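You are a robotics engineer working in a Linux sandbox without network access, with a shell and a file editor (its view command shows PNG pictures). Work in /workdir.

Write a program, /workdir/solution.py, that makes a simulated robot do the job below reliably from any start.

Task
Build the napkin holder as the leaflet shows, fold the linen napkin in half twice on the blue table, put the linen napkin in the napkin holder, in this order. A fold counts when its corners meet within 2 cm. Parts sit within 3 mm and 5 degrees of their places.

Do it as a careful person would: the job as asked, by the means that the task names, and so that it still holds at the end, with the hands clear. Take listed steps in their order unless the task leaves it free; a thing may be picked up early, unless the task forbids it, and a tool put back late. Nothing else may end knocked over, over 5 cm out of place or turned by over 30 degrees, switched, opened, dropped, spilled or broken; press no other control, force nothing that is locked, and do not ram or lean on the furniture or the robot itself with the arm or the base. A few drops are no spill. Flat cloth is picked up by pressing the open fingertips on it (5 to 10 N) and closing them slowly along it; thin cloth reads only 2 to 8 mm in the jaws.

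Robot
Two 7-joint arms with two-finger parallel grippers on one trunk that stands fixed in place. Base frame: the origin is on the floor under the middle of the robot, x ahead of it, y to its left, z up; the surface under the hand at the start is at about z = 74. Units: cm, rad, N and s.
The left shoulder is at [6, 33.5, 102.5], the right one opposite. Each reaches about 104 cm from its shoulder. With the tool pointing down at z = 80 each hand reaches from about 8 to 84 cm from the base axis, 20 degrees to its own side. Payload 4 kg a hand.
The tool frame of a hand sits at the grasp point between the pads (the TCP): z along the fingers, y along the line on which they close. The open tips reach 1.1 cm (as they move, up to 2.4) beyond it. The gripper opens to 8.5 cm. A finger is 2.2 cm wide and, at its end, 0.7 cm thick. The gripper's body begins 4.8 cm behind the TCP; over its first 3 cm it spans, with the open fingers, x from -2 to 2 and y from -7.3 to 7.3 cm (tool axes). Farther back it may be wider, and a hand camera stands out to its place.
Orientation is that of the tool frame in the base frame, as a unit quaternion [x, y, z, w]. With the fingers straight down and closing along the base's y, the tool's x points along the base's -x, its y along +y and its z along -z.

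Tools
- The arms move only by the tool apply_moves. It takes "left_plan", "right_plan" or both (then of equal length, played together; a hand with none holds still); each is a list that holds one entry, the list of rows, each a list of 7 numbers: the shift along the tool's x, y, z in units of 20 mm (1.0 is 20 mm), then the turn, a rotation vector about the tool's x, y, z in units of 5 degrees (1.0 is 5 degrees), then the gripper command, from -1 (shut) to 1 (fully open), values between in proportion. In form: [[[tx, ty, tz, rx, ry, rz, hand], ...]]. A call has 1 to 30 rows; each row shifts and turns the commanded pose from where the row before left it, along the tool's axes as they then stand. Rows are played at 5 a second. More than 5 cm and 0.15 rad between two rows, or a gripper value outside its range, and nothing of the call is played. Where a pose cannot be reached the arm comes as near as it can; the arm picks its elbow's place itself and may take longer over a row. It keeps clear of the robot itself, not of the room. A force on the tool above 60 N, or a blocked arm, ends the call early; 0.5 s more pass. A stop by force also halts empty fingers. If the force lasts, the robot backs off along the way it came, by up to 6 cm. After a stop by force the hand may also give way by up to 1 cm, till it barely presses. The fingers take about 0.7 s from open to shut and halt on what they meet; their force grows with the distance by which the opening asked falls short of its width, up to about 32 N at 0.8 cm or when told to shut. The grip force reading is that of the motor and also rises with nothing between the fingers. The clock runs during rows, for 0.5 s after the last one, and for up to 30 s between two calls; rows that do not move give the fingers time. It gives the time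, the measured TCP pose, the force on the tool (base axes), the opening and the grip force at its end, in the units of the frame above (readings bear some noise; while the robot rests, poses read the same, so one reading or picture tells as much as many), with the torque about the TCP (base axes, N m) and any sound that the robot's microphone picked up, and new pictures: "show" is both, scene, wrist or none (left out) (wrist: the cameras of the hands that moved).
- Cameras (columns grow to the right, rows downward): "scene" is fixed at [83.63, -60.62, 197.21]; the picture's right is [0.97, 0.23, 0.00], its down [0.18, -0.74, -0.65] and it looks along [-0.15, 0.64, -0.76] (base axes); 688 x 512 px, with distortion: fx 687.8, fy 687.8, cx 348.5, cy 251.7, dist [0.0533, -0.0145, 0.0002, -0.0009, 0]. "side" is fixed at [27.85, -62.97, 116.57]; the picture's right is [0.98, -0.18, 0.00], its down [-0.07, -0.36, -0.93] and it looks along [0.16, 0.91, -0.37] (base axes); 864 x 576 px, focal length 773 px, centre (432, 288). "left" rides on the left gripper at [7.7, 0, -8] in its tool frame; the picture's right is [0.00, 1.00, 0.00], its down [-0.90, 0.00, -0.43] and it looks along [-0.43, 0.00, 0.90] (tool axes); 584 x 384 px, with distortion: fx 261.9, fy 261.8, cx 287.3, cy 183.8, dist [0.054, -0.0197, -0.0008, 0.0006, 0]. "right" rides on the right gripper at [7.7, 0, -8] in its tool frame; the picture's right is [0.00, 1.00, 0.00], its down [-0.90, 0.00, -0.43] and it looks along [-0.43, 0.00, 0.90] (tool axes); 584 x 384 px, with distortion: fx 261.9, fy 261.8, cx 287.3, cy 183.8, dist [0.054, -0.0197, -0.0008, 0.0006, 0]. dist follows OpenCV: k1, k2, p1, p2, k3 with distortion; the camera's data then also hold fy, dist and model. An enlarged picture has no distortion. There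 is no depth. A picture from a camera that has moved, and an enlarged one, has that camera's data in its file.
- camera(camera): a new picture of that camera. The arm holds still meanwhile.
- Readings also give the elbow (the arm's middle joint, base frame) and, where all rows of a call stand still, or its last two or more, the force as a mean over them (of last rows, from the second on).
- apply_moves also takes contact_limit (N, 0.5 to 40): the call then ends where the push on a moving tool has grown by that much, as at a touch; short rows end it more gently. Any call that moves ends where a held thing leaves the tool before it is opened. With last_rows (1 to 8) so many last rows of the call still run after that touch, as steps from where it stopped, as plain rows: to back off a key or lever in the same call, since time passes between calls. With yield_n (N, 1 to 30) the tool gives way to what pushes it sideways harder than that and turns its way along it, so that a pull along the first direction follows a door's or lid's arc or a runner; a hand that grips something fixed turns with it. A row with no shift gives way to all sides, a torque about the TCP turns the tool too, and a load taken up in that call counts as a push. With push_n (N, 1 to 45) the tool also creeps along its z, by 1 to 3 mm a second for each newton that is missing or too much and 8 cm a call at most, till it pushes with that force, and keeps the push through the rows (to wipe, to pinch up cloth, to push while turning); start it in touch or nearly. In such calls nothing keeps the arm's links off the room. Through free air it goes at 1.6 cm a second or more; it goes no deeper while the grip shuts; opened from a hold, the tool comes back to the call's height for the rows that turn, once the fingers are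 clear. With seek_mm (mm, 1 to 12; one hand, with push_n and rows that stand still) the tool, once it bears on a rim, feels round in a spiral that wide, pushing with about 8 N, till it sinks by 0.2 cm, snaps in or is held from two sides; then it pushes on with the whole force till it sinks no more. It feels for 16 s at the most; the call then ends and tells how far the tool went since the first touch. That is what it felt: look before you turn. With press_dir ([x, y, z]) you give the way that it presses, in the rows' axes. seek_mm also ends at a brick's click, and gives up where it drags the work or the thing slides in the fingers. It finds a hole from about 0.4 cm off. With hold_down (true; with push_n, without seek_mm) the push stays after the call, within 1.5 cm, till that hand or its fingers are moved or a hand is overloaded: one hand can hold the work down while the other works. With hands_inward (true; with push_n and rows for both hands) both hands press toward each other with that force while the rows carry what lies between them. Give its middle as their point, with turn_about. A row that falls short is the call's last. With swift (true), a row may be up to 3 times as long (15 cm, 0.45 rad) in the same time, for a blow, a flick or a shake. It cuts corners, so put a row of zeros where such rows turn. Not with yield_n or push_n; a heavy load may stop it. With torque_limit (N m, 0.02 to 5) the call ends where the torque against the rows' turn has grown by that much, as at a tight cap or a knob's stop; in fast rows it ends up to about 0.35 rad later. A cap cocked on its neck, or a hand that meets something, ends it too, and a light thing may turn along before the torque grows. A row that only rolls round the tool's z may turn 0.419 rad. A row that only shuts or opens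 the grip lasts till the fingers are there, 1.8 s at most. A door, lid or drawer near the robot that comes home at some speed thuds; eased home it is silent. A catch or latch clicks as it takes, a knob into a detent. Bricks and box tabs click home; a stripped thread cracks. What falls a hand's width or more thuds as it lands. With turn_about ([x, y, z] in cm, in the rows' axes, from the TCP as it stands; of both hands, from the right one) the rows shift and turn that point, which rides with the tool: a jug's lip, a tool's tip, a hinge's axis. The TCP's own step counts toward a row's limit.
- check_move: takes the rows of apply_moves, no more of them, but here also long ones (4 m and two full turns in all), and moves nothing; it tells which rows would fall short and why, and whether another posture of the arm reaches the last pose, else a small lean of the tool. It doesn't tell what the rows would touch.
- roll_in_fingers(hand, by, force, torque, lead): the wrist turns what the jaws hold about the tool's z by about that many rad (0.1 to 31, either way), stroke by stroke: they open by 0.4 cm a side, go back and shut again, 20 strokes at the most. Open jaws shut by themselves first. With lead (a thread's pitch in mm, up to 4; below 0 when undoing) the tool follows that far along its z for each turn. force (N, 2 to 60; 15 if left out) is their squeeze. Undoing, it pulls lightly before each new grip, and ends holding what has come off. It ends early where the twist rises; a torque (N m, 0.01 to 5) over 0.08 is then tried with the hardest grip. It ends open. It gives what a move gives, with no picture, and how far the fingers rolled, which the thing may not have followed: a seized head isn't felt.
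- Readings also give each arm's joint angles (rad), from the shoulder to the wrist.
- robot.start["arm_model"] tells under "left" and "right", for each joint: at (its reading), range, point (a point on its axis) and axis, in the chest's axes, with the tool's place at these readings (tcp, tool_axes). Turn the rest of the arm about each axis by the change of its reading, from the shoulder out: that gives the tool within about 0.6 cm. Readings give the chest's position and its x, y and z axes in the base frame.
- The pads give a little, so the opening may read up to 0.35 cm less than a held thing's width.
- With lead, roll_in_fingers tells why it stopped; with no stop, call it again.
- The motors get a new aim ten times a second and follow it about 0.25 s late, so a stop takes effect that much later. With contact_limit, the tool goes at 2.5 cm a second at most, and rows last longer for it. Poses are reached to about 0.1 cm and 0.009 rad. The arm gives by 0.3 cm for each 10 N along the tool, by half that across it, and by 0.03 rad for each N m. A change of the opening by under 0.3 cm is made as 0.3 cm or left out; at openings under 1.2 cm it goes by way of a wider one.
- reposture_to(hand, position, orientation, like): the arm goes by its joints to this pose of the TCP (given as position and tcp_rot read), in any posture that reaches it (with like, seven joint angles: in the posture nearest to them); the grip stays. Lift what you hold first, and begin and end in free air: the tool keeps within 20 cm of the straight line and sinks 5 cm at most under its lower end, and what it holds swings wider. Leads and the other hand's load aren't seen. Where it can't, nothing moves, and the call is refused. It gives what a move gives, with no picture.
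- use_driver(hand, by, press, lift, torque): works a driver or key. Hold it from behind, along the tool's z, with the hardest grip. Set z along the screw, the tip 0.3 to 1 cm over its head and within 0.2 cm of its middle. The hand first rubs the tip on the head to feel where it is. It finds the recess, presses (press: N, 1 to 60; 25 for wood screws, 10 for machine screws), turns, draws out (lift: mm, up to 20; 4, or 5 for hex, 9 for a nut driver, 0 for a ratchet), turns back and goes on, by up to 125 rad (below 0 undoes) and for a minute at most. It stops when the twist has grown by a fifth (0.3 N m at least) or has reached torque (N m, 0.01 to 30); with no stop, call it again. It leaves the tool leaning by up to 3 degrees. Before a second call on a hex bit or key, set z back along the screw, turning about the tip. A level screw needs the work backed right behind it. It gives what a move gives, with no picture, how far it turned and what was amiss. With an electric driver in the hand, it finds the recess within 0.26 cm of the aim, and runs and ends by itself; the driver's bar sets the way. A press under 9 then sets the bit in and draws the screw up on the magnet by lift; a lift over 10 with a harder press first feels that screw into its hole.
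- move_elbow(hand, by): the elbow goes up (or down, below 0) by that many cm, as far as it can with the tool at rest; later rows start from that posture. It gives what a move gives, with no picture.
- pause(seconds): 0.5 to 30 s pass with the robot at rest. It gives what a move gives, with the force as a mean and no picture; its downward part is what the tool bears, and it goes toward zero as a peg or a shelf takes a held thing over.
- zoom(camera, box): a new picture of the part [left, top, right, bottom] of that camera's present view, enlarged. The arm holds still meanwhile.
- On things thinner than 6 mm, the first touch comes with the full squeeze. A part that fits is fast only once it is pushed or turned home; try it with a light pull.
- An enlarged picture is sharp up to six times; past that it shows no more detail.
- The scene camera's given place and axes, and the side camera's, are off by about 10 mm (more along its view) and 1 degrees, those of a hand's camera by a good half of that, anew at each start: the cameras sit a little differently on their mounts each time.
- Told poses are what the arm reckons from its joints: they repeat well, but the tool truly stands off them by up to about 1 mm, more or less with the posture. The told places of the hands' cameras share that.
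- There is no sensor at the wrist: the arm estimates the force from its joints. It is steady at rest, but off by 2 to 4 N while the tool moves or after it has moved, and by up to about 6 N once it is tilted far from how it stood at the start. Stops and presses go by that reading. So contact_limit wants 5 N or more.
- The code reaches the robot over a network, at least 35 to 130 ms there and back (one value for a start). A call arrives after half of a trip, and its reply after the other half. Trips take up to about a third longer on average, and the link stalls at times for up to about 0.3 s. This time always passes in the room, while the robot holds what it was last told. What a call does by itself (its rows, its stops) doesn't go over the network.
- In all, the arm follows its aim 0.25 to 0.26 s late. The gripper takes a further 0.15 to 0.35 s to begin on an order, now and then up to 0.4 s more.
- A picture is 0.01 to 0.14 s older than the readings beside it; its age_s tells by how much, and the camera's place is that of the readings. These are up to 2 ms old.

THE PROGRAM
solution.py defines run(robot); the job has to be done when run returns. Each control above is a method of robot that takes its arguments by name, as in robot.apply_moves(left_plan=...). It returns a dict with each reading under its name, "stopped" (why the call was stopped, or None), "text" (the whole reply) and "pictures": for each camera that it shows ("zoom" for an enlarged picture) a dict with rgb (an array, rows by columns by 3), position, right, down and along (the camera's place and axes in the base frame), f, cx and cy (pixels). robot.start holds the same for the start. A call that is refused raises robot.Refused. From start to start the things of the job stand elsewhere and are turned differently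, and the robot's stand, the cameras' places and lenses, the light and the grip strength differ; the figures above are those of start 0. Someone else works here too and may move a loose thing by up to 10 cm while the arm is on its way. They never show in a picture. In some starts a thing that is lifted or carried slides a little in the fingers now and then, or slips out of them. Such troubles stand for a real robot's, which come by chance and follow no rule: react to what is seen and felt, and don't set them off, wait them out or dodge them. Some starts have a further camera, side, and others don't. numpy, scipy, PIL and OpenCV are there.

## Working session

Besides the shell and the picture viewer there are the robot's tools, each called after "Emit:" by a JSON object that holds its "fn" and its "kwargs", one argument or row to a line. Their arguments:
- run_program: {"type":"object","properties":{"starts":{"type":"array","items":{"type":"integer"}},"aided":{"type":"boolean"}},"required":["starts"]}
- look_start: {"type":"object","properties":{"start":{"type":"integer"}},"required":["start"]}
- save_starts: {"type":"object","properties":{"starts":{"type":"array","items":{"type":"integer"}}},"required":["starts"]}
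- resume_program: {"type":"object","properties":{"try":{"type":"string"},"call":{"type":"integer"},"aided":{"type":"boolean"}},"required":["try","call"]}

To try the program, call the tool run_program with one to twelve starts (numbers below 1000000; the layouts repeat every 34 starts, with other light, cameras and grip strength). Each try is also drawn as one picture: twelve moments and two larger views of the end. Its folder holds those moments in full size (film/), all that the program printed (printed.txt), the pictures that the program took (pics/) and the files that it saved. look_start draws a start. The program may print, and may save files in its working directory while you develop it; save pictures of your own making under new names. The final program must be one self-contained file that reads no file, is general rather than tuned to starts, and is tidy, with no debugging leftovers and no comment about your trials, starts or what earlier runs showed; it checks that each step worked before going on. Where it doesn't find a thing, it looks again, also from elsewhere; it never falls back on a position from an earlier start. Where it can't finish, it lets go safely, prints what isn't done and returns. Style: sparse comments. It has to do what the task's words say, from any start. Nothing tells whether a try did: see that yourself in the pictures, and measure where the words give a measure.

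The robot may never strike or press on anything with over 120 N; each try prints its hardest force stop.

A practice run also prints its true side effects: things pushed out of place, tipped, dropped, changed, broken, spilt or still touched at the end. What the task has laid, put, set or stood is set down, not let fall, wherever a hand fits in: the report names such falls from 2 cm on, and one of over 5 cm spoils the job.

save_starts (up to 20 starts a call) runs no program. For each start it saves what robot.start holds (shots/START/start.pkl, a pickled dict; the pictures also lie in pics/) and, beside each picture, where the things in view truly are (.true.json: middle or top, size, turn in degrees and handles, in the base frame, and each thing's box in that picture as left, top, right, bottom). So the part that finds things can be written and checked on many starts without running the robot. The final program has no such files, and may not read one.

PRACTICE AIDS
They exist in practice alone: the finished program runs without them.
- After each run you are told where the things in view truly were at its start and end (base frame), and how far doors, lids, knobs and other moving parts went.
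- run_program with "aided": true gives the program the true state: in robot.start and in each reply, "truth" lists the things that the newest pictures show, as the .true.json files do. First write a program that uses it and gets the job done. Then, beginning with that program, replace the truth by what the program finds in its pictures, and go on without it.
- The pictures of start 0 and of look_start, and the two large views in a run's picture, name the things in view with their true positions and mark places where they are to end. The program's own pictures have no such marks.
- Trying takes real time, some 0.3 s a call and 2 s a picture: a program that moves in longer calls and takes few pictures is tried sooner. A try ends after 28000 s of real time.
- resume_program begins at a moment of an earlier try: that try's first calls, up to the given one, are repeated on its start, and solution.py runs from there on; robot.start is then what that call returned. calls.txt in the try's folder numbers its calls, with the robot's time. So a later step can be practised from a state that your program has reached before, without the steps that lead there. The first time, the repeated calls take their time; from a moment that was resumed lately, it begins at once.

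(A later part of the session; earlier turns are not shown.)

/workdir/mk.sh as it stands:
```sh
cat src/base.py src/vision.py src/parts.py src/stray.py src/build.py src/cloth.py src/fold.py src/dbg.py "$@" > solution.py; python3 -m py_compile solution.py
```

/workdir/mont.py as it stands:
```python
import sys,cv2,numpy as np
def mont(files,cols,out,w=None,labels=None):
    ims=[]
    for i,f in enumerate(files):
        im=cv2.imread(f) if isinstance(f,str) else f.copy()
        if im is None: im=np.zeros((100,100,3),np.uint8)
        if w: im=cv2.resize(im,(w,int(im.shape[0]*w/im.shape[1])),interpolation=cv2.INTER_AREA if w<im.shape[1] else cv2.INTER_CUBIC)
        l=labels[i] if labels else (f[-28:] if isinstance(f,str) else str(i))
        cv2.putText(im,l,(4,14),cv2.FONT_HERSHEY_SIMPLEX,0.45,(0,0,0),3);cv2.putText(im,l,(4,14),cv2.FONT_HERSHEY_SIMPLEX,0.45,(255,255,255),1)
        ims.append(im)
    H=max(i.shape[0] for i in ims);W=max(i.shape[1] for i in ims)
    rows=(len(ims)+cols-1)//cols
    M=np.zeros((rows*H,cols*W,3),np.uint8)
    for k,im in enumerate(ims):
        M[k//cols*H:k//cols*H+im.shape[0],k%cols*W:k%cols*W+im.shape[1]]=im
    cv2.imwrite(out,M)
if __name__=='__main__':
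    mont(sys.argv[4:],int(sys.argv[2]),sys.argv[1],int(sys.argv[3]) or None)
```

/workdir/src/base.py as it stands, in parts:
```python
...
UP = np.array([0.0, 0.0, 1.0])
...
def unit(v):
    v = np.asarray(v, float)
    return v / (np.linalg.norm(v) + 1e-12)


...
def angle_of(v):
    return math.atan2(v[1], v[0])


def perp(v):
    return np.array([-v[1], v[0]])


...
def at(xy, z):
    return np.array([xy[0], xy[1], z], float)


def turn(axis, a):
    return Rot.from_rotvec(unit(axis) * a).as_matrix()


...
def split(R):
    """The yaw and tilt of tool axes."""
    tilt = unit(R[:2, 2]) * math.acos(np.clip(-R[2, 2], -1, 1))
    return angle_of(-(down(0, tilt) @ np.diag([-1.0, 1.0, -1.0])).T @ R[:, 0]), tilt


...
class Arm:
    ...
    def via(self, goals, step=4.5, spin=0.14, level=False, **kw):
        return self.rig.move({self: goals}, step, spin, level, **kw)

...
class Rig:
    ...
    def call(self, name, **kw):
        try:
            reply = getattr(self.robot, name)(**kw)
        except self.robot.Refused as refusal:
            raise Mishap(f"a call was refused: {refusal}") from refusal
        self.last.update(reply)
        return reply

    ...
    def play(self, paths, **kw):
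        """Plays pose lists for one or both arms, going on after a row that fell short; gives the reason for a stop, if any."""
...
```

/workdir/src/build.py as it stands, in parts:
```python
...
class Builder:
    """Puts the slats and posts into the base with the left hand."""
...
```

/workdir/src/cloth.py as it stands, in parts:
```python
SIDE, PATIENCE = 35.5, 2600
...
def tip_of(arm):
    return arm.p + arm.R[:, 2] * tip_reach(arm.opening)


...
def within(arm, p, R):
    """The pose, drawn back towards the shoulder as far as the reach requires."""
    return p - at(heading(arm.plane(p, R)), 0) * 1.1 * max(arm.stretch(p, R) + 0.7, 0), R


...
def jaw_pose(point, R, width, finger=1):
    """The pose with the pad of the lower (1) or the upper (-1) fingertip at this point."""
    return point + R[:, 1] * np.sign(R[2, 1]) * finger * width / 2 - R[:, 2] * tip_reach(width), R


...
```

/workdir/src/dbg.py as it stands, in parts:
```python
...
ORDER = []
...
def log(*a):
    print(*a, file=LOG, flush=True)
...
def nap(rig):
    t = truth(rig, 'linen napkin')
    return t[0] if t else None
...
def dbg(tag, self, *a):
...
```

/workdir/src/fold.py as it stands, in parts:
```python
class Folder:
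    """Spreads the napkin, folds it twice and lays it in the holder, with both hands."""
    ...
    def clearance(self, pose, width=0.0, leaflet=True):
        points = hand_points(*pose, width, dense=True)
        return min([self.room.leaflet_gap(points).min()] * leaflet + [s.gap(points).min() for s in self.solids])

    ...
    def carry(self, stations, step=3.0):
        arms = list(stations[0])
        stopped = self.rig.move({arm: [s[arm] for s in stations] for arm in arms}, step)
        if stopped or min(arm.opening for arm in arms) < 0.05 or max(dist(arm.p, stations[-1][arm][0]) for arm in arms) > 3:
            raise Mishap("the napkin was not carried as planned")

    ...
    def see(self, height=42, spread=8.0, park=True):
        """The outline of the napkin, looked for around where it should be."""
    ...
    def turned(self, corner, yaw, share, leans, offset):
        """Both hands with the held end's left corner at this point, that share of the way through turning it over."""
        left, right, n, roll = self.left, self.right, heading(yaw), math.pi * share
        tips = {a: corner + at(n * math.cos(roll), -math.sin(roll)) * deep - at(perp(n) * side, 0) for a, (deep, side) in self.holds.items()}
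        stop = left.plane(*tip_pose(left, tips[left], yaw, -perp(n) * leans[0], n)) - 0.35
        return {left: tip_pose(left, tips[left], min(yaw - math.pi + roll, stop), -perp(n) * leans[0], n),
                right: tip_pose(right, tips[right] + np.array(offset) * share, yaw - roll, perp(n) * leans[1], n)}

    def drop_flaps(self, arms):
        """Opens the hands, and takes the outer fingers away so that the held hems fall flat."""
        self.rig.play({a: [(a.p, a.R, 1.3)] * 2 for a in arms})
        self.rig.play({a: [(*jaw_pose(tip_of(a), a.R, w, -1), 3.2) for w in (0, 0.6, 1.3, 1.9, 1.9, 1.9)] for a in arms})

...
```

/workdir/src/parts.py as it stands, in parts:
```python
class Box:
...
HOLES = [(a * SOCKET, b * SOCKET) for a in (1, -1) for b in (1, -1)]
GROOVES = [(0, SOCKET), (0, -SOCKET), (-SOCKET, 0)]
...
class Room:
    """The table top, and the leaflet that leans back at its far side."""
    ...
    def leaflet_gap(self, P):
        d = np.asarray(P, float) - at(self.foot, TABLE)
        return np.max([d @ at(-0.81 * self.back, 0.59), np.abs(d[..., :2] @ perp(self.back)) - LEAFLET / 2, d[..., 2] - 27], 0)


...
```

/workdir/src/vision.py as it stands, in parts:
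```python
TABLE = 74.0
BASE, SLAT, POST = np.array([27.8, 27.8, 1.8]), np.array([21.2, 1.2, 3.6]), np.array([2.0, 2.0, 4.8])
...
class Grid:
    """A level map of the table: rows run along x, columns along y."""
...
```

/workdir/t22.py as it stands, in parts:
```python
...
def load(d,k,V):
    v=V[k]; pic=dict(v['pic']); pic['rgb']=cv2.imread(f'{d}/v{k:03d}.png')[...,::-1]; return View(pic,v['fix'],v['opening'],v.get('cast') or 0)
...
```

```bash
cd /workdir; cat > t29.py <<'E'
import pickle,sys,re,numpy as np
np.set_printoptions(precision=2,suppress=True,linewidth=200)
run=sys.argv[1]
for s in sys.argv[2:]:
    V=pickle.load(open(f'runs/{run}_start{s}/views.pkl','rb'))
    L=[l for l in open(f'runs/{run}_start{s}/log.txt') if re.search(r'seen .*F2',l)]
    v=int(re.search(r' v(\d+)\]',L[-3])[1])
    print('==',s)
    for k in range(v-4,v+1):
        n=[t for t in V[k]['truth'] or [] if t['name']=='linen napkin']
        if n: print(k,V[k]['arm'],n[0]['centre'],str(n[0]['own_corners']).replace(' ',''),V[k]['p'],V[k]['R'][:,2])
E
python3 t29.py 065 120 106 113 141 116; python3 - <<'E'
from mont import mont
fs=[f'runs/065_start{s}/v{v:03d}.png' for s,v0 in ((120,95),(106,78),(113,55)) for v in range(v0,v0+3)]
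mont(fs,3,'v/a.png',584)
E
```

```text
== 120
94 left [49.0, 33.8, 74.1] [[67.0,41.8,74.1],[31.6,42.4,73.7],[31.4,42.1,73.3],[66.7,42.2,74.1]] [ 48.76  34.97 101.9 ] [ 0.   -0.01 -1.  ]
95 left [49.1, 33.8, 74.2] [[67.0,41.8,74.1],[32.7,42.1,76.2],[32.4,41.9,76.0],[66.7,42.2,74.1]] [31.96 42.12 76.17] [ 0.17 -0.92 -0.36]
96 left [59.9, 33.2, 74.5] [[67.4,42.4,74.1],[65.0,41.7,76.6],[65.8,41.4,76.5],[67.1,42.7,74.1]] [65.93 41.72 76.64] [-0.   -0.82 -0.58]
97 left [60.0, 33.3, 74.4] [[67.5,42.5,74.1],[64.9,41.7,76.6],[65.8,41.5,76.5],[67.2,42.8,74.1]] [65.92 41.76 76.62] [-0.   -0.81 -0.58]
98 left [60.0, 33.3, 74.4] [[67.5,42.5,74.1],[65.8,42.4,74.9],[66.8,42.1,74.8],[67.2,42.8,74.1]] [ 57.55  33.94 100.  ] [ 0.  0. -1.]
== 106
77 left [48.8, 34.9, 74.1] [[31.5,43.1,72.4],[31.5,43.3,73.1],[66.6,42.9,74.1],[66.5,43.1,74.1]] [ 48.83  35.87 101.84] [-0. -0. -1.]
78 left [48.9, 34.8, 74.2] [[31.8,42.9,76.0],[32.1,43.0,76.1],[66.6,42.9,74.1],[66.5,43.1,74.1]] [31.9  43.18 76.11] [ 0.17 -0.92 -0.36]
79 left [59.9, 34.0, 74.4] [[66.6,42.5,76.6],[65.7,42.6,76.6],[66.5,43.4,74.1],[66.4,43.7,74.1]] [66.09 42.66 76.71] [-0.01 -0.81 -0.58]
80 left [60.0, 34.1, 74.4] [[66.6,42.6,76.6],[65.6,42.6,76.5],[66.5,43.4,74.1],[66.4,43.7,74.1]] [66.12 42.75 76.67] [-0.01 -0.81 -0.58]
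81 left [60.0, 34.1, 74.4] [[67.4,43.0,74.7],[66.2,43.2,75.0],[66.5,43.4,74.1],[66.4,43.7,74.1]] [ 57.7   34.82 100.04] [ 0.  0. -1.]
== 113
54 left [49.0, 34.5, 74.1] [[31.8,42.8,72.6],[32.0,42.7,73.6],[67.1,43.0,74.1],[66.2,42.8,74.1]] [ 48.89  35.48 101.92] [-0.01 -0.01 -1.  ]
55 left [49.0, 34.5, 74.2] [[31.8,42.5,76.0],[32.6,42.5,76.0],[67.1,43.0,74.1],[66.2,42.8,74.1]] [32.07 42.97 76.11] [ 0.17 -0.92 -0.36]
56 left [60.1, 33.7, 74.4] [[66.7,42.3,76.3],[65.3,42.2,76.2],[66.6,44.1,74.1],[65.8,43.7,74.1]] [66.03 42.68 76.52] [ 0.   -0.81 -0.58]
57 left [60.0, 33.7, 74.4] [[66.6,42.5,76.3],[65.2,42.4,76.2],[66.5,44.1,74.1],[65.8,43.7,74.1]] [65.97 42.82 76.52] [ 0.   -0.81 -0.58]
58 left [60.0, 33.7, 74.3] [[67.1,43.2,74.7],[66.5,43.0,74.4],[66.6,44.1,74.1],[65.8,43.7,74.1]] [ 57.59  35.   100.14] [-0. -0. -1.]
== 141
59 left [48.9, 33.6, 74.1] [[66.7,41.7,74.1],[31.3,41.6,73.4],[31.2,42.1,73.9],[66.6,41.9,74.6]] [ 48.67  34.66 101.96] [ 0. -0. -1.]
60 left [48.9, 33.6, 74.2] [[66.7,41.7,74.1],[31.8,41.4,75.9],[32.0,41.9,76.1],[66.6,41.9,74.6]] [31.97 42.01 76.14] [ 0.16 -0.92 -0.36]
61 left [58.8, 33.3, 74.4] [[66.6,41.8,74.1],[67.0,41.0,76.2],[66.1,41.5,76.4],[66.5,42.0,74.8]] [66.42 41.52 76.54] [-0.01 -0.81 -0.59]
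62 left [58.8, 33.3, 74.4] [[66.6,41.8,74.1],[67.0,41.0,76.2],[66.1,41.5,76.4],[66.5,42.1,74.8]] [66.4  41.53 76.53] [-0.01 -0.81 -0.59]
63 left [58.8, 33.3, 74.3] [[66.6,41.8,74.1],[67.3,41.8,74.2],[66.7,42.2,74.2],[66.5,42.2,74.1]] [ 57.72  33.67 100.06] [-0. -0. -1.]
== 116
58 left [44.1, 40.4, 74.1] [[26.7,48.7,73.2],[26.8,48.6,72.9],[61.8,48.5,74.1],[62.0,48.9,74.1]] [ 43.66  41.46 102.05] [ 0.  0. -1.]
59 left [44.1, 40.4, 74.2] [[27.3,48.6,76.1],[27.0,48.4,75.9],[61.8,48.5,74.1],[62.0,48.9,74.1]] [26.99 48.82 76.13] [ 0.17 -0.92 -0.36]
60 left [54.3, 40.0, 74.4] [[61.0,48.4,76.3],[61.8,48.1,76.2],[61.8,48.7,74.1],[61.9,49.1,74.1]] [61.46 48.49 76.44] [-0.01 -0.82 -0.58]
61 left [54.3, 40.0, 74.3] [[61.0,48.5,76.4],[61.8,48.2,76.3],[61.7,48.7,74.1],[61.9,49.1,74.1]] [61.47 48.64 76.46] [-0.01 -0.82 -0.58]
62 left [54.3, 40.0, 74.3] [[61.8,48.9,75.1],[62.4,48.5,75.7],[61.8,48.7,74.1],[61.9,49.1,74.1]] [ 52.9   40.62 100.01] [-0.  0. -1.]
```

View /workdir/v/a.png

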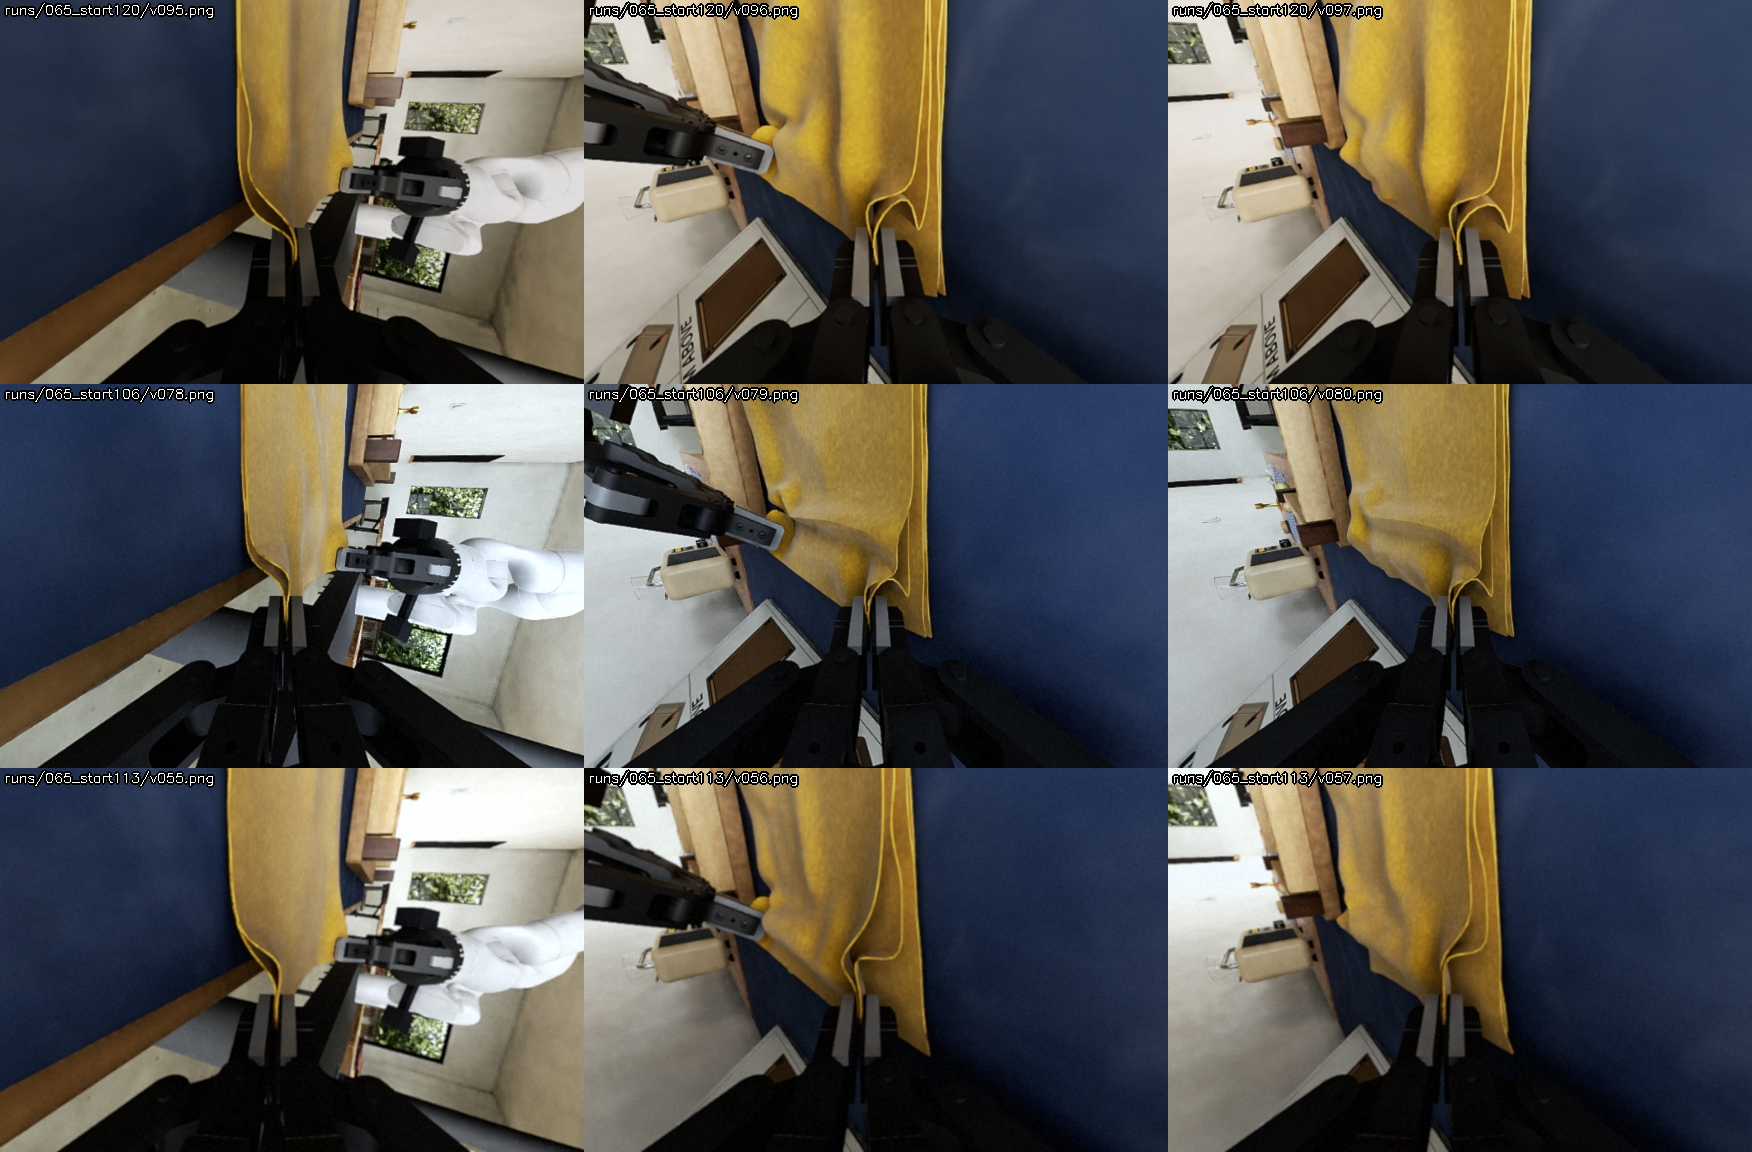

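```bash
cd /workdir; cat exp_047.py | head -60; cat exp_cycle.py | head -60; cat explib.py | head -30; sed -n 245,275p runs/065_start113/calls.txt | cut -c1-150
```

```text
import os
def ticket(tag):
    for k in range(100):
        try: os.mkdir(f'/tmp/ticket_{tag}_{k}'); return k
        except OSError: pass
def kk(rig):
    rig.left.look(); return np.array(nap(rig)['own_corners'])[ORDER]
def mid_poses(f,outline,w,inset=1.5):
    middle, axis, _, _ = outline.frame(X)
    u, yaw, poses = perp(axis), angle_of(axis) - QUARTER, {}
    for arm, side, least, i in ((f.right, -1, 0.3, 1.5), (f.left, 1, 0.0, inset)):
        spot = outline.hem(middle, u * side) - u * side * i
        ends = [outline.hem(outline.hem(middle, u * side) - u * side * 2.5, axis * end, 1.0) for end in (1, -1)]
        poses[arm] = pinch_pose(arm, at(spot + axis * (axis @ (np.mean(ends, 0) - spot)), TABLE), yaw, w, least)
    return poses
def unjam(f):
    left=f.left; p, R = left.p, left.R; ws=[left.opening]
    for roll in (0.5, -0.5, 0.7, -0.7):
        if left.opening < 0.85: break
        left.go(p + UP * 0.2, R, width=1.8); left.go(p + UP * 0.05, turn(UP, roll) @ R); left.grip(0); left.go(p, R); ws.append(left.opening)
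    return ws
def moved(k0,k1):
    d=k1-k0
    return f"top {d[0,0]:.1f} {-d[3,0]:.1f} excess {d[0,0]-d[1,0]:.1f} {d[2,0]-d[3,0]:.1f}"
def grab(f,poses,w,first,force):
    rig=f.rig
    if tip_of(f.left)[2]>80:
        try: f.pinch(poses,w,first=first,force=force)
        except Mishap: pass
        return
    for a in poses: a.width=w
    rig.move({a:[(p+UP*2.5,R)] for a,(p,R) in poses.items()})
    if first:
        f.gather(poses,w,first); rig.move({a: [(a.p + UP, None)] for a in poses}); rig.play({a: [(a.p, a.R, x) for x in np.linspace(first, w, 4)] for a in poses})
    f.gather(poses,w,0,force=force)
def trial(f,outline,w,first,force,inset):
    rig=f.rig; poses=mid_poses(f,outline,w,inset); k0=np.array(nap(rig)['own_corners'])[ORDER]
    grab(f,poses,w,first,force); wr=f.right.opening; ws=unjam(f); k1=kk(rig)
    n=math.ceil(w/0.9)
    rig.play({a:[(a.p+a.R[:,2]*0.8*(tip_reach(0)-tip_reach(x)),a.R,x) for x in list(np.linspace(0,w+0.5 if w<8 else w,n+1)[1:])+[min(w+0.5,8.5)]*2] for a in poses},push_n=5)
    rig.move({a:[(p+UP*2.5,R)] for a,(p,R) in poses.items()},step=1.5); k2=kk(rig)
    log(f"TRIAL w{w} f{first} F{force} i{inset} | {moved(k0,k1)} | wl {ws} wr {wr} | rest {moved(k0,k2)} v{len(VIEWS)-2}")
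def edge_lay(f,y):
    f.carry(f.across(y, ((-7, 19), (-7, 10), (2, 8), (10, 5), (18.5, 1.4)), 0.3))
    f.release(X, ((0, 0.6), (0.2, 1.5), (0.8, 2.5), (1.5, 3.5), (2.2, 4), (3, 4), (4, 4)))
    f.where = np.array([f.near + 14, y + f.span / 2])
def cycle(f,outline,way,w,inset,drift,tilt,force,y):
    rig=f.rig; middle, axis, _, width = outline.frame(way)
    u,poses=perp(axis),{}; yaw=angle_of(u)-math.pi
    for arm, side, least in ((f.right, -1, 0.3 if way[0] else 0.1), (f.left, 1, 0.0)):
        s = at(outline.hem(middle + u * side * (width / 2 - 1.9), axis, 0.8) - axis * inset,TABLE)
        p,R=pinch_pose(arm, s, yaw, w, least)
        T=Rot.from_rotvec(np.cross(-UP,at(-axis,0))*tilt).as_matrix()
        poses[arm]=(s+T@(p-s)+UP*abs(tilt)*(w/2+0.5),T@R)
    log(f"CYCLE way {way} w{w} i{inset} d{drift} t{tilt} F{force}")
    f.pinch(poses,w,drift=at(-drift*axis,0),force=force)
    start, angle = f.take_up_line()
    f.carry([f.hold(start - axis, angle, 8), f.hold(start - axis * 5, angle, 20)]); dbg('hung',f)
    if not way[0]: f.carry(f.across(y,((5,20),)))
    edge_lay(f,y)
import traceback,os
def kk(rig):
    rig.left.look(); return np.array(nap(rig)['own_corners'])
def cycle(f,sense,w,inset,drift,tilt,force,pics=False,flip=True):
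    # sense: +1 when the spine lies on the far side
    rig,L,Rt=f.rig,f.left,f.right
    o=f.see(36,0,park=True); k0=np.array(nap(rig)['own_corners'])[ORDER]
    middle,axis,_,width=o.frame(X); u,inward=perp(axis),-axis*sense; yaw=angle_of(axis)-QUARTER; poses={}
    for arm,side,least in ((Rt,-1,0.3),(L,1,0.0)):
        spot=o.hem(middle+u*side*(width/2-1.9),-inward,0.8)+inward*inset
        p,R=pinch_pose(arm,at(spot,TABLE),yaw+(math.pi if arm is L and pics else 0),w,least)
        T=Rot.from_rotvec(np.cross(-UP,at(inward,0))*tilt).as_matrix(); s=at(spot,TABLE)
        poses[arm]=(s+T@(p-s)+UP*abs(tilt)*(w/2+0.5),T@R)
    for a in poses: a.width=w
    rig.move({a:[(at(a.p,max(a.p[2],86)),None),(at(p,87),R),(p+UP*2.5,R)] for a,(p,R) in poses.items()})
    rig.move({a:[(p+UP*0.7,R),(p+UP*0.45,R)] for a,(p,R) in poses.items()},step=0.7)
    rig.play({a:[(a.p,a.R,w)]*5 for a in poses},push_n=force)
    z0=[round(a.p[2]-poses[a][0][2],2) for a in poses]
    d=at(inward,0)*drift
    if pics:
        L.look()
        for t0,t1 in ((0,.35),(.35,.7),(.7,1)):
            rig.play({a:[(a.p+d*(t1-t0)*min(t,1),a.R,w*(1-t0-(t1-t0)*min(t,1))) for t in np.arange(1,5)/2] for a in poses},push_n=force); L.look()
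    else:
        rig.play({a:[(a.p+d*min(t,1),a.R,w*max(1-t,0)) for t in np.arange(1,11)/8] for a in poses},push_n=force)
    ws=Rt.opening,L.opening; z1=[round(tip_of(a)[2]-74,2) for a in poses]
    start,angle=f.take_up_line()
    def hold(c,h,b=0):
        s=f.hold(np.array(c),QUARTER,h,b)
        if pics: s[L]=(s[L][0],s[L][1]@turn(UP,math.pi))
        return s
    f.carry([hold(start+inward,8),hold(start+inward*5,20)])
    kh=kk(rig)[ORDER]; ws2=Rt.opening,L.opening
    new=-sense if flip else sense; y=f.lane+3
    if new>0: f.carry([hold((f.near+dx,y),h,0.3) for dx,h in ((-3,20),(-3,12.5),(4,10),(13,6),(20,1.6))],2.6)
    else: f.carry([hold((f.near+4.5+dx,y),h,-0.3) for dx,h in ((26,21),(25.5,17.4),(13,13.6),(7,7),(0,1.6))],2.6)
    f.open_fold(at(X*new,0)); f.where=np.array([f.near+13,y+7])
    k1=kk(rig)[ORDER]
    ln=lambda k,s: -(k[:,0]-k[:,0].mean())*s
    top=[3,2,1,0] if sense>0 else [0,1,2,3]
    a,b=ln(k0,sense)[top],ln(k1,new)[top]; ya,yb=(k0[:,1]-k0[:,1].mean())[top],(k1[:,1]-k1[:,1].mean())[top]
    log(f'v{len(VIEWS)-1} s{sense} w{w} i{inset} d{drift} t{tilt} F{force} z {z0[0]} {z0[1]} {z1[0]} {z1[1]} open {ws} {ws2}\n   len(bottom..top) {a.round(1)} hang {(kh[:,2].mean()-kh[:,2])[top].round(1)} d {(b-a).round(1)} y {ya.round(1)} dy {(yb-ya).round(1)}')
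    return new
def run(robot):
    global OBLIQUE,OPEN2,EDGE
    OPEN2,OBLIQUE,EDGE=5,0.0,1
    f=folder0(robot); rig=f.rig; log(time.ctime())
    try:
        f.where=np.array([f.near+19,34.]); o=f.see(40,0)
        k=np.array(nap(rig)['own_corners']); near=[i for i in range(4) if k[i,0]<50]; far=[i for i in range(4) if k[i,0]>50]
        ORDER[:]=[1,2,3,0]
        log(k)
        f.fold_twice(o); s=1
        for i,p in enumerate([(4.6,1.6,2.3,0,8,True),(4.6,1.6,2.3,0.2,8,True),(2.6,0.7,1.3,0,8),(2.6,0.7,1.3,0.25,8),(4.6,1.6,2.3,0.1,18),(3.6,1.0,0,0.15,8),(3.6,1.0,1.8,0.4,8),(3.6,1.0,1.8,0.15,8)]):
            s=cycle(f,s,*p)
    except Exception: log(traceback.format_exc())
    log('DONE',time.ctime())
def folder0(robot):
    rig = Rig(robot)
    rig.left.fix=np.array([0.056,-0.153,-0.112,0.0028,-0.0055,-0.0047])
    room=Room.__new__(Room); room.grid=grid=Grid((14, -22), (96, 112), 0.3); room.near=35.0; room.right=-9.4
    room.foot=np.array([73.4,45.8]); room.back=unit([1,0.09]); room.ends=(-14.3,28)
    level = np.dstack([grid.xy, np.full(grid.xy.shape[:2], TABLE)])
    room.top = np.all((grid.xy > (room.near, room.right)) & (grid.xy < (room.near + 64, 100)), -1) & (room.leaflet_gap(level) > 0.3)
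    b=Builder(rig); b.room=room; b.base=Box(BASE,(56.6,6.3,74.9),turn(UP,math.radians(-6+180))); b.filled=GROOVES+HOLES
    return Folder(rig,room,b.base,b.seated())
245 407.6 s camera
246 412.4 s apply_moves
247 415.1 s apply_moves
248 417.1 s apply_moves
249 421.4 s apply_moves
250 421.4 s camera
251 425.2 s apply_moves
252 426.5 s apply_moves
253 428.1 s apply_moves
254 431.2 s apply_moves
255 432.1 s apply_moves
256 435.5 s apply_moves
257 435.5 s camera
258 441.7 s apply_moves
259 444.6 s apply_moves
260 446.7 s apply_moves
261 447.7 s apply_moves
262 449.1 s apply_moves
263 450.9 s apply_moves
264 454.0 s apply_moves
265 454.1 s camera
266 458.0 s apply_moves
267 461.8 s apply_moves
268 461.8 s camera
269 464.0 s apply_moves
270 466.1 s apply_moves
271 468.8 s apply_moves
272 468.9 s camera
273 470.7 s apply_moves
274 473.4 s apply_moves
275 478.7 s apply_moves
```

```bash
cd /workdir; python3 - <<'E'
import pickle
V=pickle.load(open('runs/065_start113/views.pkl','rb'))
print(V[55]['fix'].tolist(),V[55]['cast'],V[55]['call'])
print([ (v['fix'].tolist(),v['cast']) for v in V if v['arm']=='right'][-1])
E
grep -n "^lane" runs/065_start113/log.txt; sed -n 1,80p src/parts.py
```

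```text
[0.4968944091811039, -0.20066514909239658, 0.56945281309194, 0.004852658266583841, -0.003026176499977929, -0.006014861388471711] 0.0 265
([0.32633800605364577, -0.19543741083138103, 0.1852345750726625, 0.012921421808405375, -0.0019844755672032057, 0.0003013519893688905], 0.008483827114105225)
52:lane 23.13734245300293 34.43600000000006 [53.08  5.23 74.9 ] -0.08 Sat Dec 26 00:42:12 2026
68:lane 23.07379913330078 34.43600000000006 [53.1   5.14 74.9 ] -0.08 Sat Dec 26 00:47:51 2026
83:lane 23.11284065246582 34.43600000000006 [53.13  5.18 74.9 ] -0.08 Sat Dec 26 00:53:25 2026
91:lane 23.159868240356445 34.43600000000006 [53.11  5.21 74.9 ] -0.08 Sat Dec 26 00:56:23 2026


class Box:
    def __init__(self, size, centre, axes):
        self.size, self.centre, self.axes = size, np.asarray(centre, float), axes

    yaw = property(lambda self: angle_of(self.axes[:, 0]))
    up = property(lambda self: int(np.argmax(np.abs(self.axes[2]))))

    def points(self, local):
        return self.centre + np.asarray(local, float) @ self.axes.T

    def shifted(self, x):
        """The box after a level move (x, y, yaw)."""
        return Box(self.size, self.centre + at(x, 0), turn(UP, x[2]) @ self.axes)

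    def moved(self, x):
        return Box(self.size, self.centre + x[:3], Rot.from_rotvec(x[3:]).as_matrix() @ self.axes)

    def resting(self, floor):
        """The box laid level on its lowest face, at this height."""
        v = self.axes[:, self.up] * np.sign(self.axes[2, self.up])
        return Box(self.size, at(self.centre, floor + self.size[self.up] / 2), turn(np.cross(v, UP), math.acos(min(v[2], 1))) @ self.axes)

    def upright(self):
        return Box(self.size, self.centre, turn(UP, self.yaw))

    def spine(self):
        return self.points(np.linspace(-0.5, 0.5, 15)[:, None] * self.size * (self.size == self.size.max()))

    def corners(self):
        return self.points(np.array(list(np.ndindex(2, 2, 2))) * self.size - self.size / 2)

    def footprint(self):
        return cv2.convexHull(self.corners()[:, :2].astype(np.float32))[:, 0]

    def gap(self, P):
        outside = np.abs((np.asarray(P, float) - self.centre) @ self.axes) - self.size / 2
        return np.linalg.norm(np.maximum(outside, 0), axis=-1) + np.minimum(outside.max(-1), 0)

    def outline(self, view, inner=False):
        """Points on the outline, or on all edges, as the view sees them, with the edge's direction and the way inward."""
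        eye, half, e, out = (view.pos - self.centre) @ self.axes, self.size / 2, np.eye(3), []
        for k, i, j in ((0, 1, 2), (1, 2, 0), (2, 0, 1)):
            for a, b in ((1, 1), (1, -1), (-1, 1), (-1, -1)):
                if 0 < int(a * eye[i] > half[i]) + int(b * eye[j] > half[j]) < 2 + inner:
                    edge = a * half[i] * e[i] + b * half[j] * e[j]
                    out += [(edge + t * e[k], e[k], -edge) for t in np.linspace(0.25 - half[k], half[k] - 0.25, 5 + int(half[k]))]
        return np.array(out)


HOLES = [(a * SOCKET, b * SOCKET) for a in (1, -1) for b in (1, -1)]
GROOVES = [(0, SOCKET), (0, -SOCKET), (-SOCKET, 0)]


def top_marks(sockets):
    """Points on the rims of the base and of these sockets, in the base's frame, whose +x is the open side."""
    out = []
    for c in [(0, 0)] + sockets:
        size = (2.02, 2.02) if all(c) else (21.23, 1.25) if c[1] else (1.25, 21.23) if c[0] else BASE[:2]
        for n in np.array([(1, 0), (-1, 0), (0, 1), (0, -1)]):
            across, along = np.abs(n) @ size, np.abs(perp(n)) @ size
            out += [(at(c + n * across / 2 + perp(n) * t, BASE[2] / 2 - CHAMFER), at(perp(n), 0), at(n if any(c) else -n, 0))
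                    for t in np.linspace(0.35 - along / 2, along / 2 - 0.35, 5 + int(along / 2))]
    return np.array(out)


class Edges:
    """For marks on a box, the nearest places in a picture where the image rises in the marks' direction."""

    def __init__(self, view, box, marks, image, span, least, hidden_by=()):
        P, along, inward = box.points(marks[:, 0]), marks[:, 1] @ box.axes.T, marks[:, 2] @ box.axes.T
        uv = view.project(P)
        t = view.project(P + 0.05 * along) - uv
        n = np.stack([-t[:, 1], t[:, 0]], 1) / (np.linalg.norm(t, axis=1, keepdims=True) + 1e-9)
        n *= np.sign(np.sum(n * (view.project(P + 0.05 * inward) - uv), 1))[:, None]
        s = np.arange(-span - 1, span + 1.01, 0.5)
        line = uv[:, None] + s[None, :, None] * n[:, None]
        profile = view.sample(image, line)
        rise = profile[:, 4:] - profile[:, :-4]
```

```bash
cd /workdir; sed -n 80,254p src/parts.py
```

```text
        rise = profile[:, 4:] - profile[:, :-4]
        if rise.ndim == 3:
            rise = np.linalg.norm(rise, axis=2)
        k = np.clip(np.argmax(rise * (1 - 0.3 * (s[2:-2] / span) ** 2), 1), 1, rise.shape[1] - 2)
        a, b, c = (rise[np.arange(len(k)), k + d] for d in (-1, 0, 1))
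        offset = s[2:-2][k] + 0.25 * np.clip((a - c) / np.minimum(a - 2 * b + c, -1e-6), -2, 2)
        visible = view.sample(view.free, line[:, [0, -1]]).min(1) > 0.99
        for other in hidden_by:
            visible &= ~view.covers(other, uv)
        ok = visible & (b > least)
        self.view, self.count = view, int(visible.sum())
        self.local, self.uv, self.n = marks[ok, 0], (uv + offset[:, None] * n)[ok], n[ok]

    def errors(self, box):
        return np.sum((self.view.project(box.points(self.local)) - self.uv) * self.n, 1)


def fit(model, prior, find, spans):
    """Fits model(x), a box, to the edges that find(box, span) gives; returns it and the share of edges that agree."""
    x = np.zeros(len(prior))
    for span in spans:
        edges = find(model(x), span)

        def errors(x):
            box = model(x)
            return np.concatenate([e.errors(box) for e in edges] + [x / prior])
        x = optimize.least_squares(errors, x, loss="cauchy", f_scale=max(span / 4, 0.6), x_scale=prior, max_nfev=12).x
    agree = np.sum(np.abs(errors(x)[:-len(x)]) < 1.5)
    return model(x), agree / max(sum(e.count for e in edges), 12)


def outline_edges(views, box, span, hidden_by=()):
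    return [Edges(v, box, box.outline(v), v.tint, span, 5, hidden_by) for v in views]


def base_edges(views, base, span, sockets, hidden_by=()):
    if span > 5:
        return outline_edges(views, base, span, hidden_by)
    return [Edges(v, base, top_marks(sockets), v.shade, span, 1.2, hidden_by) for v in views]


def holder_edges(views, base, parts, span):
    """The edges of the complete holder, as marks on its base: first its outline alone, then the tops of its parts too."""
    edges = []
    for v, box in itertools.product(views, [base] + parts):
        others = [o for o in [base] + parts if o is not box]
        fine = span <= 5 and box is not base
        marks = box.outline(v, fine) @ box.axes.T @ base.axes + np.outer((1, 0, 0), (box.centre - base.centre) @ base.axes)
        if fine:
            edges.append(Edges(v, base, marks[marks[:, 0, 2] > BASE[2] + 1], v.colour, span, 0.7))
        else:
            edges.append(Edges(v, base, marks, v.tint, span, 5, others))
    return edges


def match(grid, image, length, width, margin, angles):
    """For each cell, how well a rectangle there covers the image and leaves its margin free, and at which angle."""
    n = math.ceil((math.hypot(length, width) / 2 + margin + 0.5) / grid.cell)
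    xy = np.stack(np.mgrid[-n:n + 1, -n:n + 1], -1) * grid.cell
    scores = []
    for a in angles:
        out = np.maximum(np.abs(xy @ heading(a)) - length / 2, np.abs(xy @ perp(heading(a))) - width / 2)
        inside, ring = np.clip(-out / grid.cell, 0, 1), (out > 0.4) & (out < 0.4 + margin)
        scores.append(cv2.filter2D(image, -1, inside / inside.sum() - 0.6 * ring / ring.sum(), borderType=cv2.BORDER_CONSTANT))
    return np.max(scores, 0), np.asarray(angles)[np.argmax(scores, 0)]


def spot_base(views):
    """The base as a wooden square with blue around it, or None."""
    grid = Grid((15, -30), (95, 70), 0.4)
    layers = [grid.seen(v, np.clip((v.warm - 0.1) / 0.15, -1, 1), BASE_TOP) for v in views]
    wood = sum(m * ok for m, ok in layers) / np.maximum(sum(ok for _, ok in layers), 1).astype(np.float32)
    score, angle = match(grid, wood, BASE[0], BASE[1], 1.5, np.radians(np.arange(0, 90, 3)))
    k = np.unravel_index(np.argmax(score), score.shape)
    return Box(BASE, at(grid.xy[k], TABLE + BASE[2] / 2), turn(UP, angle[k])) if score[k] > 0.8 else None


def face_open_side(views, base):
    """Turns the base's frame so that +x is the side without a groove."""
    def contrast(box):
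        t = np.linspace(-9, 9, 19)
        groove, board = (box.points(np.c_[np.full(19, x), t, np.full(19, 0.8)]) for x in (SOCKET, SOCKET - 2))
        seen = [v.sample(v.free, v.project(groove)) > 0.99 for v in views]
        steps = np.concatenate([(v.sample(v.shade, v.project(board)) - v.sample(v.shade, v.project(groove)))[ok] for v, ok in zip(views, seen)])
        return np.median(np.abs(steps)) if len(steps) else np.inf
    return min((base.shifted((0, 0, k * math.pi / 2)) for k in range(4)), key=contrast)


def calibrate(groups, base):
    """Fits the base together with the mounting error of each group's camera."""
    prior = np.array([3, 3, 0.3] + [0.7, 0.7, 0.7, 0.02, 0.02, 0.02] * len(groups))
    views = sum(groups, [])

    def model(x, start):
        for k, group in enumerate(groups):
            for v in group:
                v.mount(fixes[k] + x[3 + 6 * k:9 + 6 * k])
        model.x = x
        return start.shifted(x)
    fixes = np.zeros((len(groups), 6))
    base, _ = fit(lambda x: model(x, base), prior, lambda b, span: outline_edges(views, b, span), (18, 10, 6))
    fixes = fixes + model.x[3:].reshape(-1, 6)
    base = face_open_side(views, base)
    base, share = fit(lambda x: model(x, base), prior, lambda b, span: base_edges(views, b, span, HOLES + GROOVES), (4, 2, 2))
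    return base, fixes + model.x[3:].reshape(-1, 6), share


def occupied(grid, views, heights, glints):
    """From -1 to 1: whether something other than the blue top fills these heights over each cell in every view, but for a few glints."""
    layers = [grid.seen(v, v.thing, TABLE + z) for v in views for z in heights]
    lowest = np.sort([np.where(ok, m, 1) for m, ok in layers], 0)[glints:glints + len(heights)].mean(0)
    return np.where(sum(ok for _, ok in layers) > len(heights), lowest, -1).astype(np.float32)


def settle(views, box, spans=(6, 3, 2), hidden_by=()):
    return fit(box.shifted, np.array([1.5, 1.5, 0.5]), lambda b, span: outline_edges(views, b, span, hidden_by), spans)


def spot_parts(grid, views, allowed, size, axes):
    """Boxes of this size and attitude that rest on the table, the best seen first."""
    extent, found = np.abs(axes) @ size, []
    filled = occupied(grid, views, np.linspace(0.3, extent[2] - 0.4, 3), int(size is POST))
    score, angle = match(grid, filled, extent[0], extent[1], 0.8, np.arange(0, math.pi, 0.1 if extent[0] < 10 else 0.04))
    score[~allowed] = 0
    for _ in range(14):
        k = np.unravel_index(np.argmax(score), score.shape)
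        if score[k] < 0.7:
            break
        box = Box(size, at(grid.xy[k], TABLE + extent[2] / 2), turn(UP, angle[k]) @ axes)
        box, share = settle(views, box)
        if share > 0.85 or share > 0.63 and share + score[k] > 1.8:
            found.append((share + score[k], box))
        score[grid.fill(box.footprint(), 1.2 + extent[1] / 2)] = 0
    return [box for _, box in sorted(found, key=lambda f: -f[0])]


class Room:
    """The table top, and the leaflet that leans back at its far side."""

    def __init__(self, views):
        self.grid = grid = Grid((14, -22), (96, 112), 0.3)
        votes = sum(np.where(m < -0.5, 1.01, -1) * ok for m, ok in (grid.seen(v, v.thing, TABLE) for v in views))
        blue = largest(grid.grown(grid.grown(votes > 0, -0.7), 0.7))
        front = grid.xy[np.argmax(blue, 0), 0, 0][blue.any(0)]
        self.near = float(front[np.abs(front - np.percentile(front, 30)) < 0.5].mean()) - RIM
        self.right = float(np.percentile(grid.xy[0, np.argmax(blue, 1), 1][blue.any(1)], 20))
        self.foot, self.back = self.find_leaflet(views, blue)
        level = np.dstack([grid.xy, np.full(blue.shape, TABLE)])
        self.top = np.all((grid.xy > (self.near + 0.5, self.right)) & (grid.xy < (self.near + 64, 100)), -1) & (self.leaflet_gap(level) > 0.3)

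    def find_leaflet(self, views, blue):
        """The middle of the leaflet's foot, a bright edge of known length, and the way that it leans."""
        grid = self.grid
        layers = [grid.seen(v, v.colour[..., 0].copy(), TABLE) for v in views]
        red = np.ma.median(np.ma.array([m for m, _ in layers], mask=[~ok for _, ok in layers]), 0)
        paper = np.clip((red - np.ma.median(red[blue])) / 6, 0, 1).filled(0.3).astype(np.float32)
        xy = np.stack(np.mgrid[-50:51, -90:91], -1) * grid.cell
        angles, scores = np.arange(-0.4, 0.4, 0.02), []
        for a in angles:
            deep, wide = xy @ heading(a), np.abs(xy @ perp(heading(a))) - LEAFLET / 2
            zones = [(0, 1.5, wide < 0, 1), (0, 7, wide < 0, 1), (-1.5, 0, wide < 0, -1), (0, 2, (wide > 0) & (wide < 3), -0.4)]
            masks = [((deep > lo) & (deep < hi) & side, weight) for lo, hi, side, weight in zones]
            scores.append(cv2.filter2D(paper, -1, sum(m * w / m.sum() for m, w in masks)))
        likely = (np.abs(grid.xy[..., 0] - self.near - 44) < 14) & (np.abs(grid.xy[..., 1] - 45) < 25)
        k, i, j = np.unravel_index(np.argmax(np.array(scores) - 9 * ~likely), (len(angles), *blue.shape))
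        return grid.xy[i, j], heading(angles[k])

    def leaflet_gap(self, P):
        d = np.asarray(P, float) - at(self.foot, TABLE)
        return np.max([d @ at(-0.81 * self.back, 0.59), np.abs(d[..., :2] @ perp(self.back)) - LEAFLET / 2, d[..., 2] - 27], 0)


def largest(mask):
    blobs, n = ndimage.label(mask)
    return blobs == 1 + np.argmax(np.bincount(blobs.ravel())[1:]) if n else mask
```

```bash
cd /workdir; cat > exp_f2.py <<'E'
import os
def ticket(tag):
    for k in range(100):
        try: os.mkdir(f'/tmp/ticket_{tag}_{k}'); return k
        except OSError: pass
def folder0(robot):
    rig = Rig(robot)
    rig.left.fix=np.array([0.4969,-0.2007,0.5695,0.00485,-0.00303,-0.00601]); rig.left.cast=0.0
    rig.right.fix=np.array([0.3263,-0.1954,0.1852,0.01292,-0.00198,0.0003]); rig.right.cast=0.0085
    room=Room.__new__(Room); room.grid=grid=Grid((14, -22), (96, 112), 0.3); room.near=34.436; room.right=-9.4
    room.foot=np.array([80,41.]); room.back=unit([1,0.17])
    level = np.dstack([grid.xy, np.full(grid.xy.shape[:2], TABLE)])
    room.top = np.all((grid.xy > (room.near+.5, room.right)) & (grid.xy < (room.near + 64, 100)), -1) & (room.leaflet_gap(level) > 0.3)
    b=Builder(rig); b.room=room; b.base=Box(BASE,(53.1,5.18,74.9),turn(UP,-0.08+math.pi)); b.filled=GROOVES+HOLES; b.loose=[]
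    return Folder(b)
A=((0.14, 6.5, 0.25), (0.4, 12, 0.5), (0.62, 11.5, 0.7), (0.82, 7.5, 0.87), (0.95, 3.2, 0.97), (1, 1.1, 1))
B=((0.1, 7.5, 0.25), (0.33, 14.5, 0.48), (0.55, 15.5, 0.6), (0.78, 11, 0.8), (0.94, 5, 0.95), (1, 1.1, 1))
VAR=[dict(path=A,steps=1),dict(path=A,lean=0.6,off=(0,0.5,0.8)),dict(path=B),dict(path=B,lean=0.6,off=(0,0.5,0.8))]
TAG='f2a'
def run(robot):
    k=ticket(TAG); v=VAR[k%len(VAR)]; log('VAR',k,v)
    f=folder0(robot); rig=f.rig; left,right=f.hands; left.width=right.width=0
    try:
        K0=np.array(nap(rig)['own_corners']); ORDER[:]=[1,0,3,2]
        corner,far=np.array([31.01,42.9]),np.array([66.51,42.9]); n=unit(far-corner)
        f.holds={left:(3.43-2.25-0.7,2.1),right:(3.43-2.25-0.3,15.6)}
        lean=v.get('lean',0.2); off=v.get('off',(0,0.5,0.5))
        S=[f.turned(at(corner + (far - corner) * t, TABLE + h), angle_of(n), share, (1.2 - 0.25 * t, 0.95 +(lean-0.95) * t), off) for t, h, share in v['path']]
        for s in S: log('  lean',split(s[right][1])[1],'clear',round(f.clearance(s[right],0,False),1))
        if v.get('steps'):
            for s in S:
                f.carry([s],2.0); rig.call('zoom',camera='scene',box=[200,130,440,310]); cv2.imwrite(f'z{rig.calls}.png',rig.last['pictures']['zoom']['rgb'][...,::-1]); log(nap(rig)['centre'],nap(rig)['own_corners'])
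        else: f.carry(S,2.0)
        dbg('took',f); log(nap(rig)['centre'])
        f.drop_flaps([right])
        right.via([within(right, right.p - right.R[:, 2] * 5, right.R), within(right, right.p + UP * 12 - at(n + perp(n), 0) * 5, right.R)], step=1.5)
        rig.play({left: [(*jaw_pose(tip_of(left), left.R, w), behind) for w, behind in ((0.6, 0.3), (1.2, 0.6), (1.8, 1.3), (2, 2), (2, 2), (2, 2))]})
        left.via([(left.p + at(perp(n) * 3.5, 0.1), None), within(left, left.p + at(perp(n) * 5, 9), left.R)], step=1.2)
        f.where = far - (n + perp(n)) * SIDE / 4
        f.see(34,0); log(nap(rig)['centre'])
    except Exception: log(traceback.format_exc())
E
sh mk.sh exp_f2.py
```

```text
(no output)
```

Emit:
{"fn": "resume_program", "kwargs": {
  "try": "065_start113",
  "call": 265,
  "aided": true
}}

```text
start 113: the program ran to its end; ended at 482 s after 20 calls; force stops 0; side effects: none; picture: runs/066_start113/film.png
truly, at the start (base frame, cm): napkin holder middle [54.1, 8.8, 74.9], turned -109.0 degrees; corner post middle [64.4, 29.9, 76.4], turned -43.0 degrees; corner post middle [52.3, 29.5, 76.4], turned -153.0 degrees; corner post middle [71.2, 39.2, 76.4], turned 159.0 degrees; corner post middle [51.0, 42.6, 76.4], turned 15.0 degrees; side slat middle [44.8, 44.3, 75.8], turned -104.0 degrees; side slat middle [61.4, 46.7, 75.8], turned 77.0 degrees; side slat middle [58.0, 62.2, 75.8], turned -2.0 degrees; linen napkin middle [54.7, 76.0, 76.0], its own corners [[56.5, 72.1, 74.1], [63.3, 69.0, 74.9], [61.3, 79.0, 76.3], [41.0, 79.4, 74.1]], 22% lying open; blue table top [68.5, 49.0, 74.0], turned 180.0 degrees; napkin holder top [54.1, 8.8, 75.8], turned -109.0 degrees
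truly, at the end (base frame, cm): napkin holder middle [53.1, 5.2, 74.9], turned -94.0 degrees; corner post middle [41.9, 18.4, 77.0], turned -4.0 degrees; corner post middle [66.2, 16.5, 77.0], turned 176.0 degrees; corner post middle [64.3, -7.9, 77.0], turned 176.0 degrees; corner post middle [40.0, -6.0, 77.0], turned -4.0 degrees; side slat middle [65.3, 4.3, 76.7], turned -95.0 degrees; side slat middle [54.0, 17.4, 76.7], turned 176.0 degrees; side slat middle [52.1, -6.9, 76.7], turned -4.0 degrees; linen napkin middle [60.2, 33.7, 74.3], its own corners [[67.0, 43.2, 74.8], [66.5, 43.0, 74.4], [66.6, 44.2, 74.1], [65.8, 43.8, 74.1]], 26% lying open; blue table top [68.5, 49.0, 74.0], turned 180.0 degrees; napkin holder top [53.1, 5.2, 75.8], turned -94.0 degrees; leaflet middle [88.3, 41.3, 87.3], turned -80.0 degrees
truly, parts that move: radio volume knob turns from 0 (shut) to 270 (open) degrees: 0 at the start, 0 to 0 on the way, 0 at the end; radio tuning knob turns from 0 (shut) to 270 (open) degrees: 0 at the start, 0 to 0 on the way, 0 at the end
```

```bash
cd /workdir; d=$(ls -td runs/*|head -1); echo $d; cat $d/log.txt | cut -c1-250; ls $d
```

```text
runs/066_start113
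VAR 0 {'path': ((0.14, 6.5, 0.25), (0.4, 12, 0.5), (0.62, 11.5, 0.7), (0.82, 7.5, 0.87), (0.95, 3.2, 0.97), (1, 1.1, 1)), 'steps': 1}
  lean [0.   0.84] clear 5.3
  lean [0.   0.65] clear 9.3
  lean [0.   0.48] clear 10.2
  lean [0.18 0.33] clear 7.6
  lean [0.42 0.24] clear 4.5
  lean [0.52 0.2 ] clear 3.2
[49.7, 34.4, 75.0] [[36.0, 42.5, 81.2], [36.7, 42.6, 80.5], [67.1, 43.0, 74.1], [66.2, 42.8, 74.1]]
[51.9, 34.2, 76.7] [[45.2, 42.4, 86.9], [45.3, 42.7, 85.8], [67.0, 43.1, 74.1], [66.1, 42.9, 74.1]]
[54.3, 34.2, 76.7] [[52.9, 42.3, 86.5], [52.3, 42.7, 85.5], [67.0, 43.1, 74.1], [66.1, 42.9, 74.1]]
[57.2, 34.3, 75.6] [[60.2, 42.4, 82.8], [59.0, 42.6, 82.2], [67.0, 43.1, 74.1], [66.1, 42.9, 74.1]]
[59.0, 33.9, 74.6] [[64.9, 42.4, 78.3], [63.5, 42.4, 78.1], [66.8, 43.5, 74.1], [66.0, 43.2, 74.1]]
[60.2, 33.6, 74.4] [[66.7, 42.3, 76.3], [65.3, 42.3, 76.2], [66.6, 44.0, 74.1], [65.9, 43.6, 74.1]]
[466s c13 v0] took w 0.21 0.21 tips [66.07 40.68 75.12] [65.69 27.88 75.75] K [[65.3,42.3,76.2],[66.7,42.3,76.3],[65.9,43.6,74.1],[66.6,44.0,74.1]] top 77.6
[60.2, 33.6, 74.4]
[482s c20 v1] seen area 0.259 M [60.2  33.14] a 0.23 size 18.30 18.68 hidden 0 F2 max 1.5 x [ 0.   0.5 -0.7  0.1] y [-0.5 -0.3  0.2  0.7] z [74.4 74.8 74.1 74.1] top 76.8
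[60.2, 33.7, 74.3]
calls.txt
film
film.png
log.txt
pics
printed.txt
solution.py
v000.png
v001.png
views.pkl
z10.png
z12.png
z2.png
z4.png
z6.png
z8.png
```

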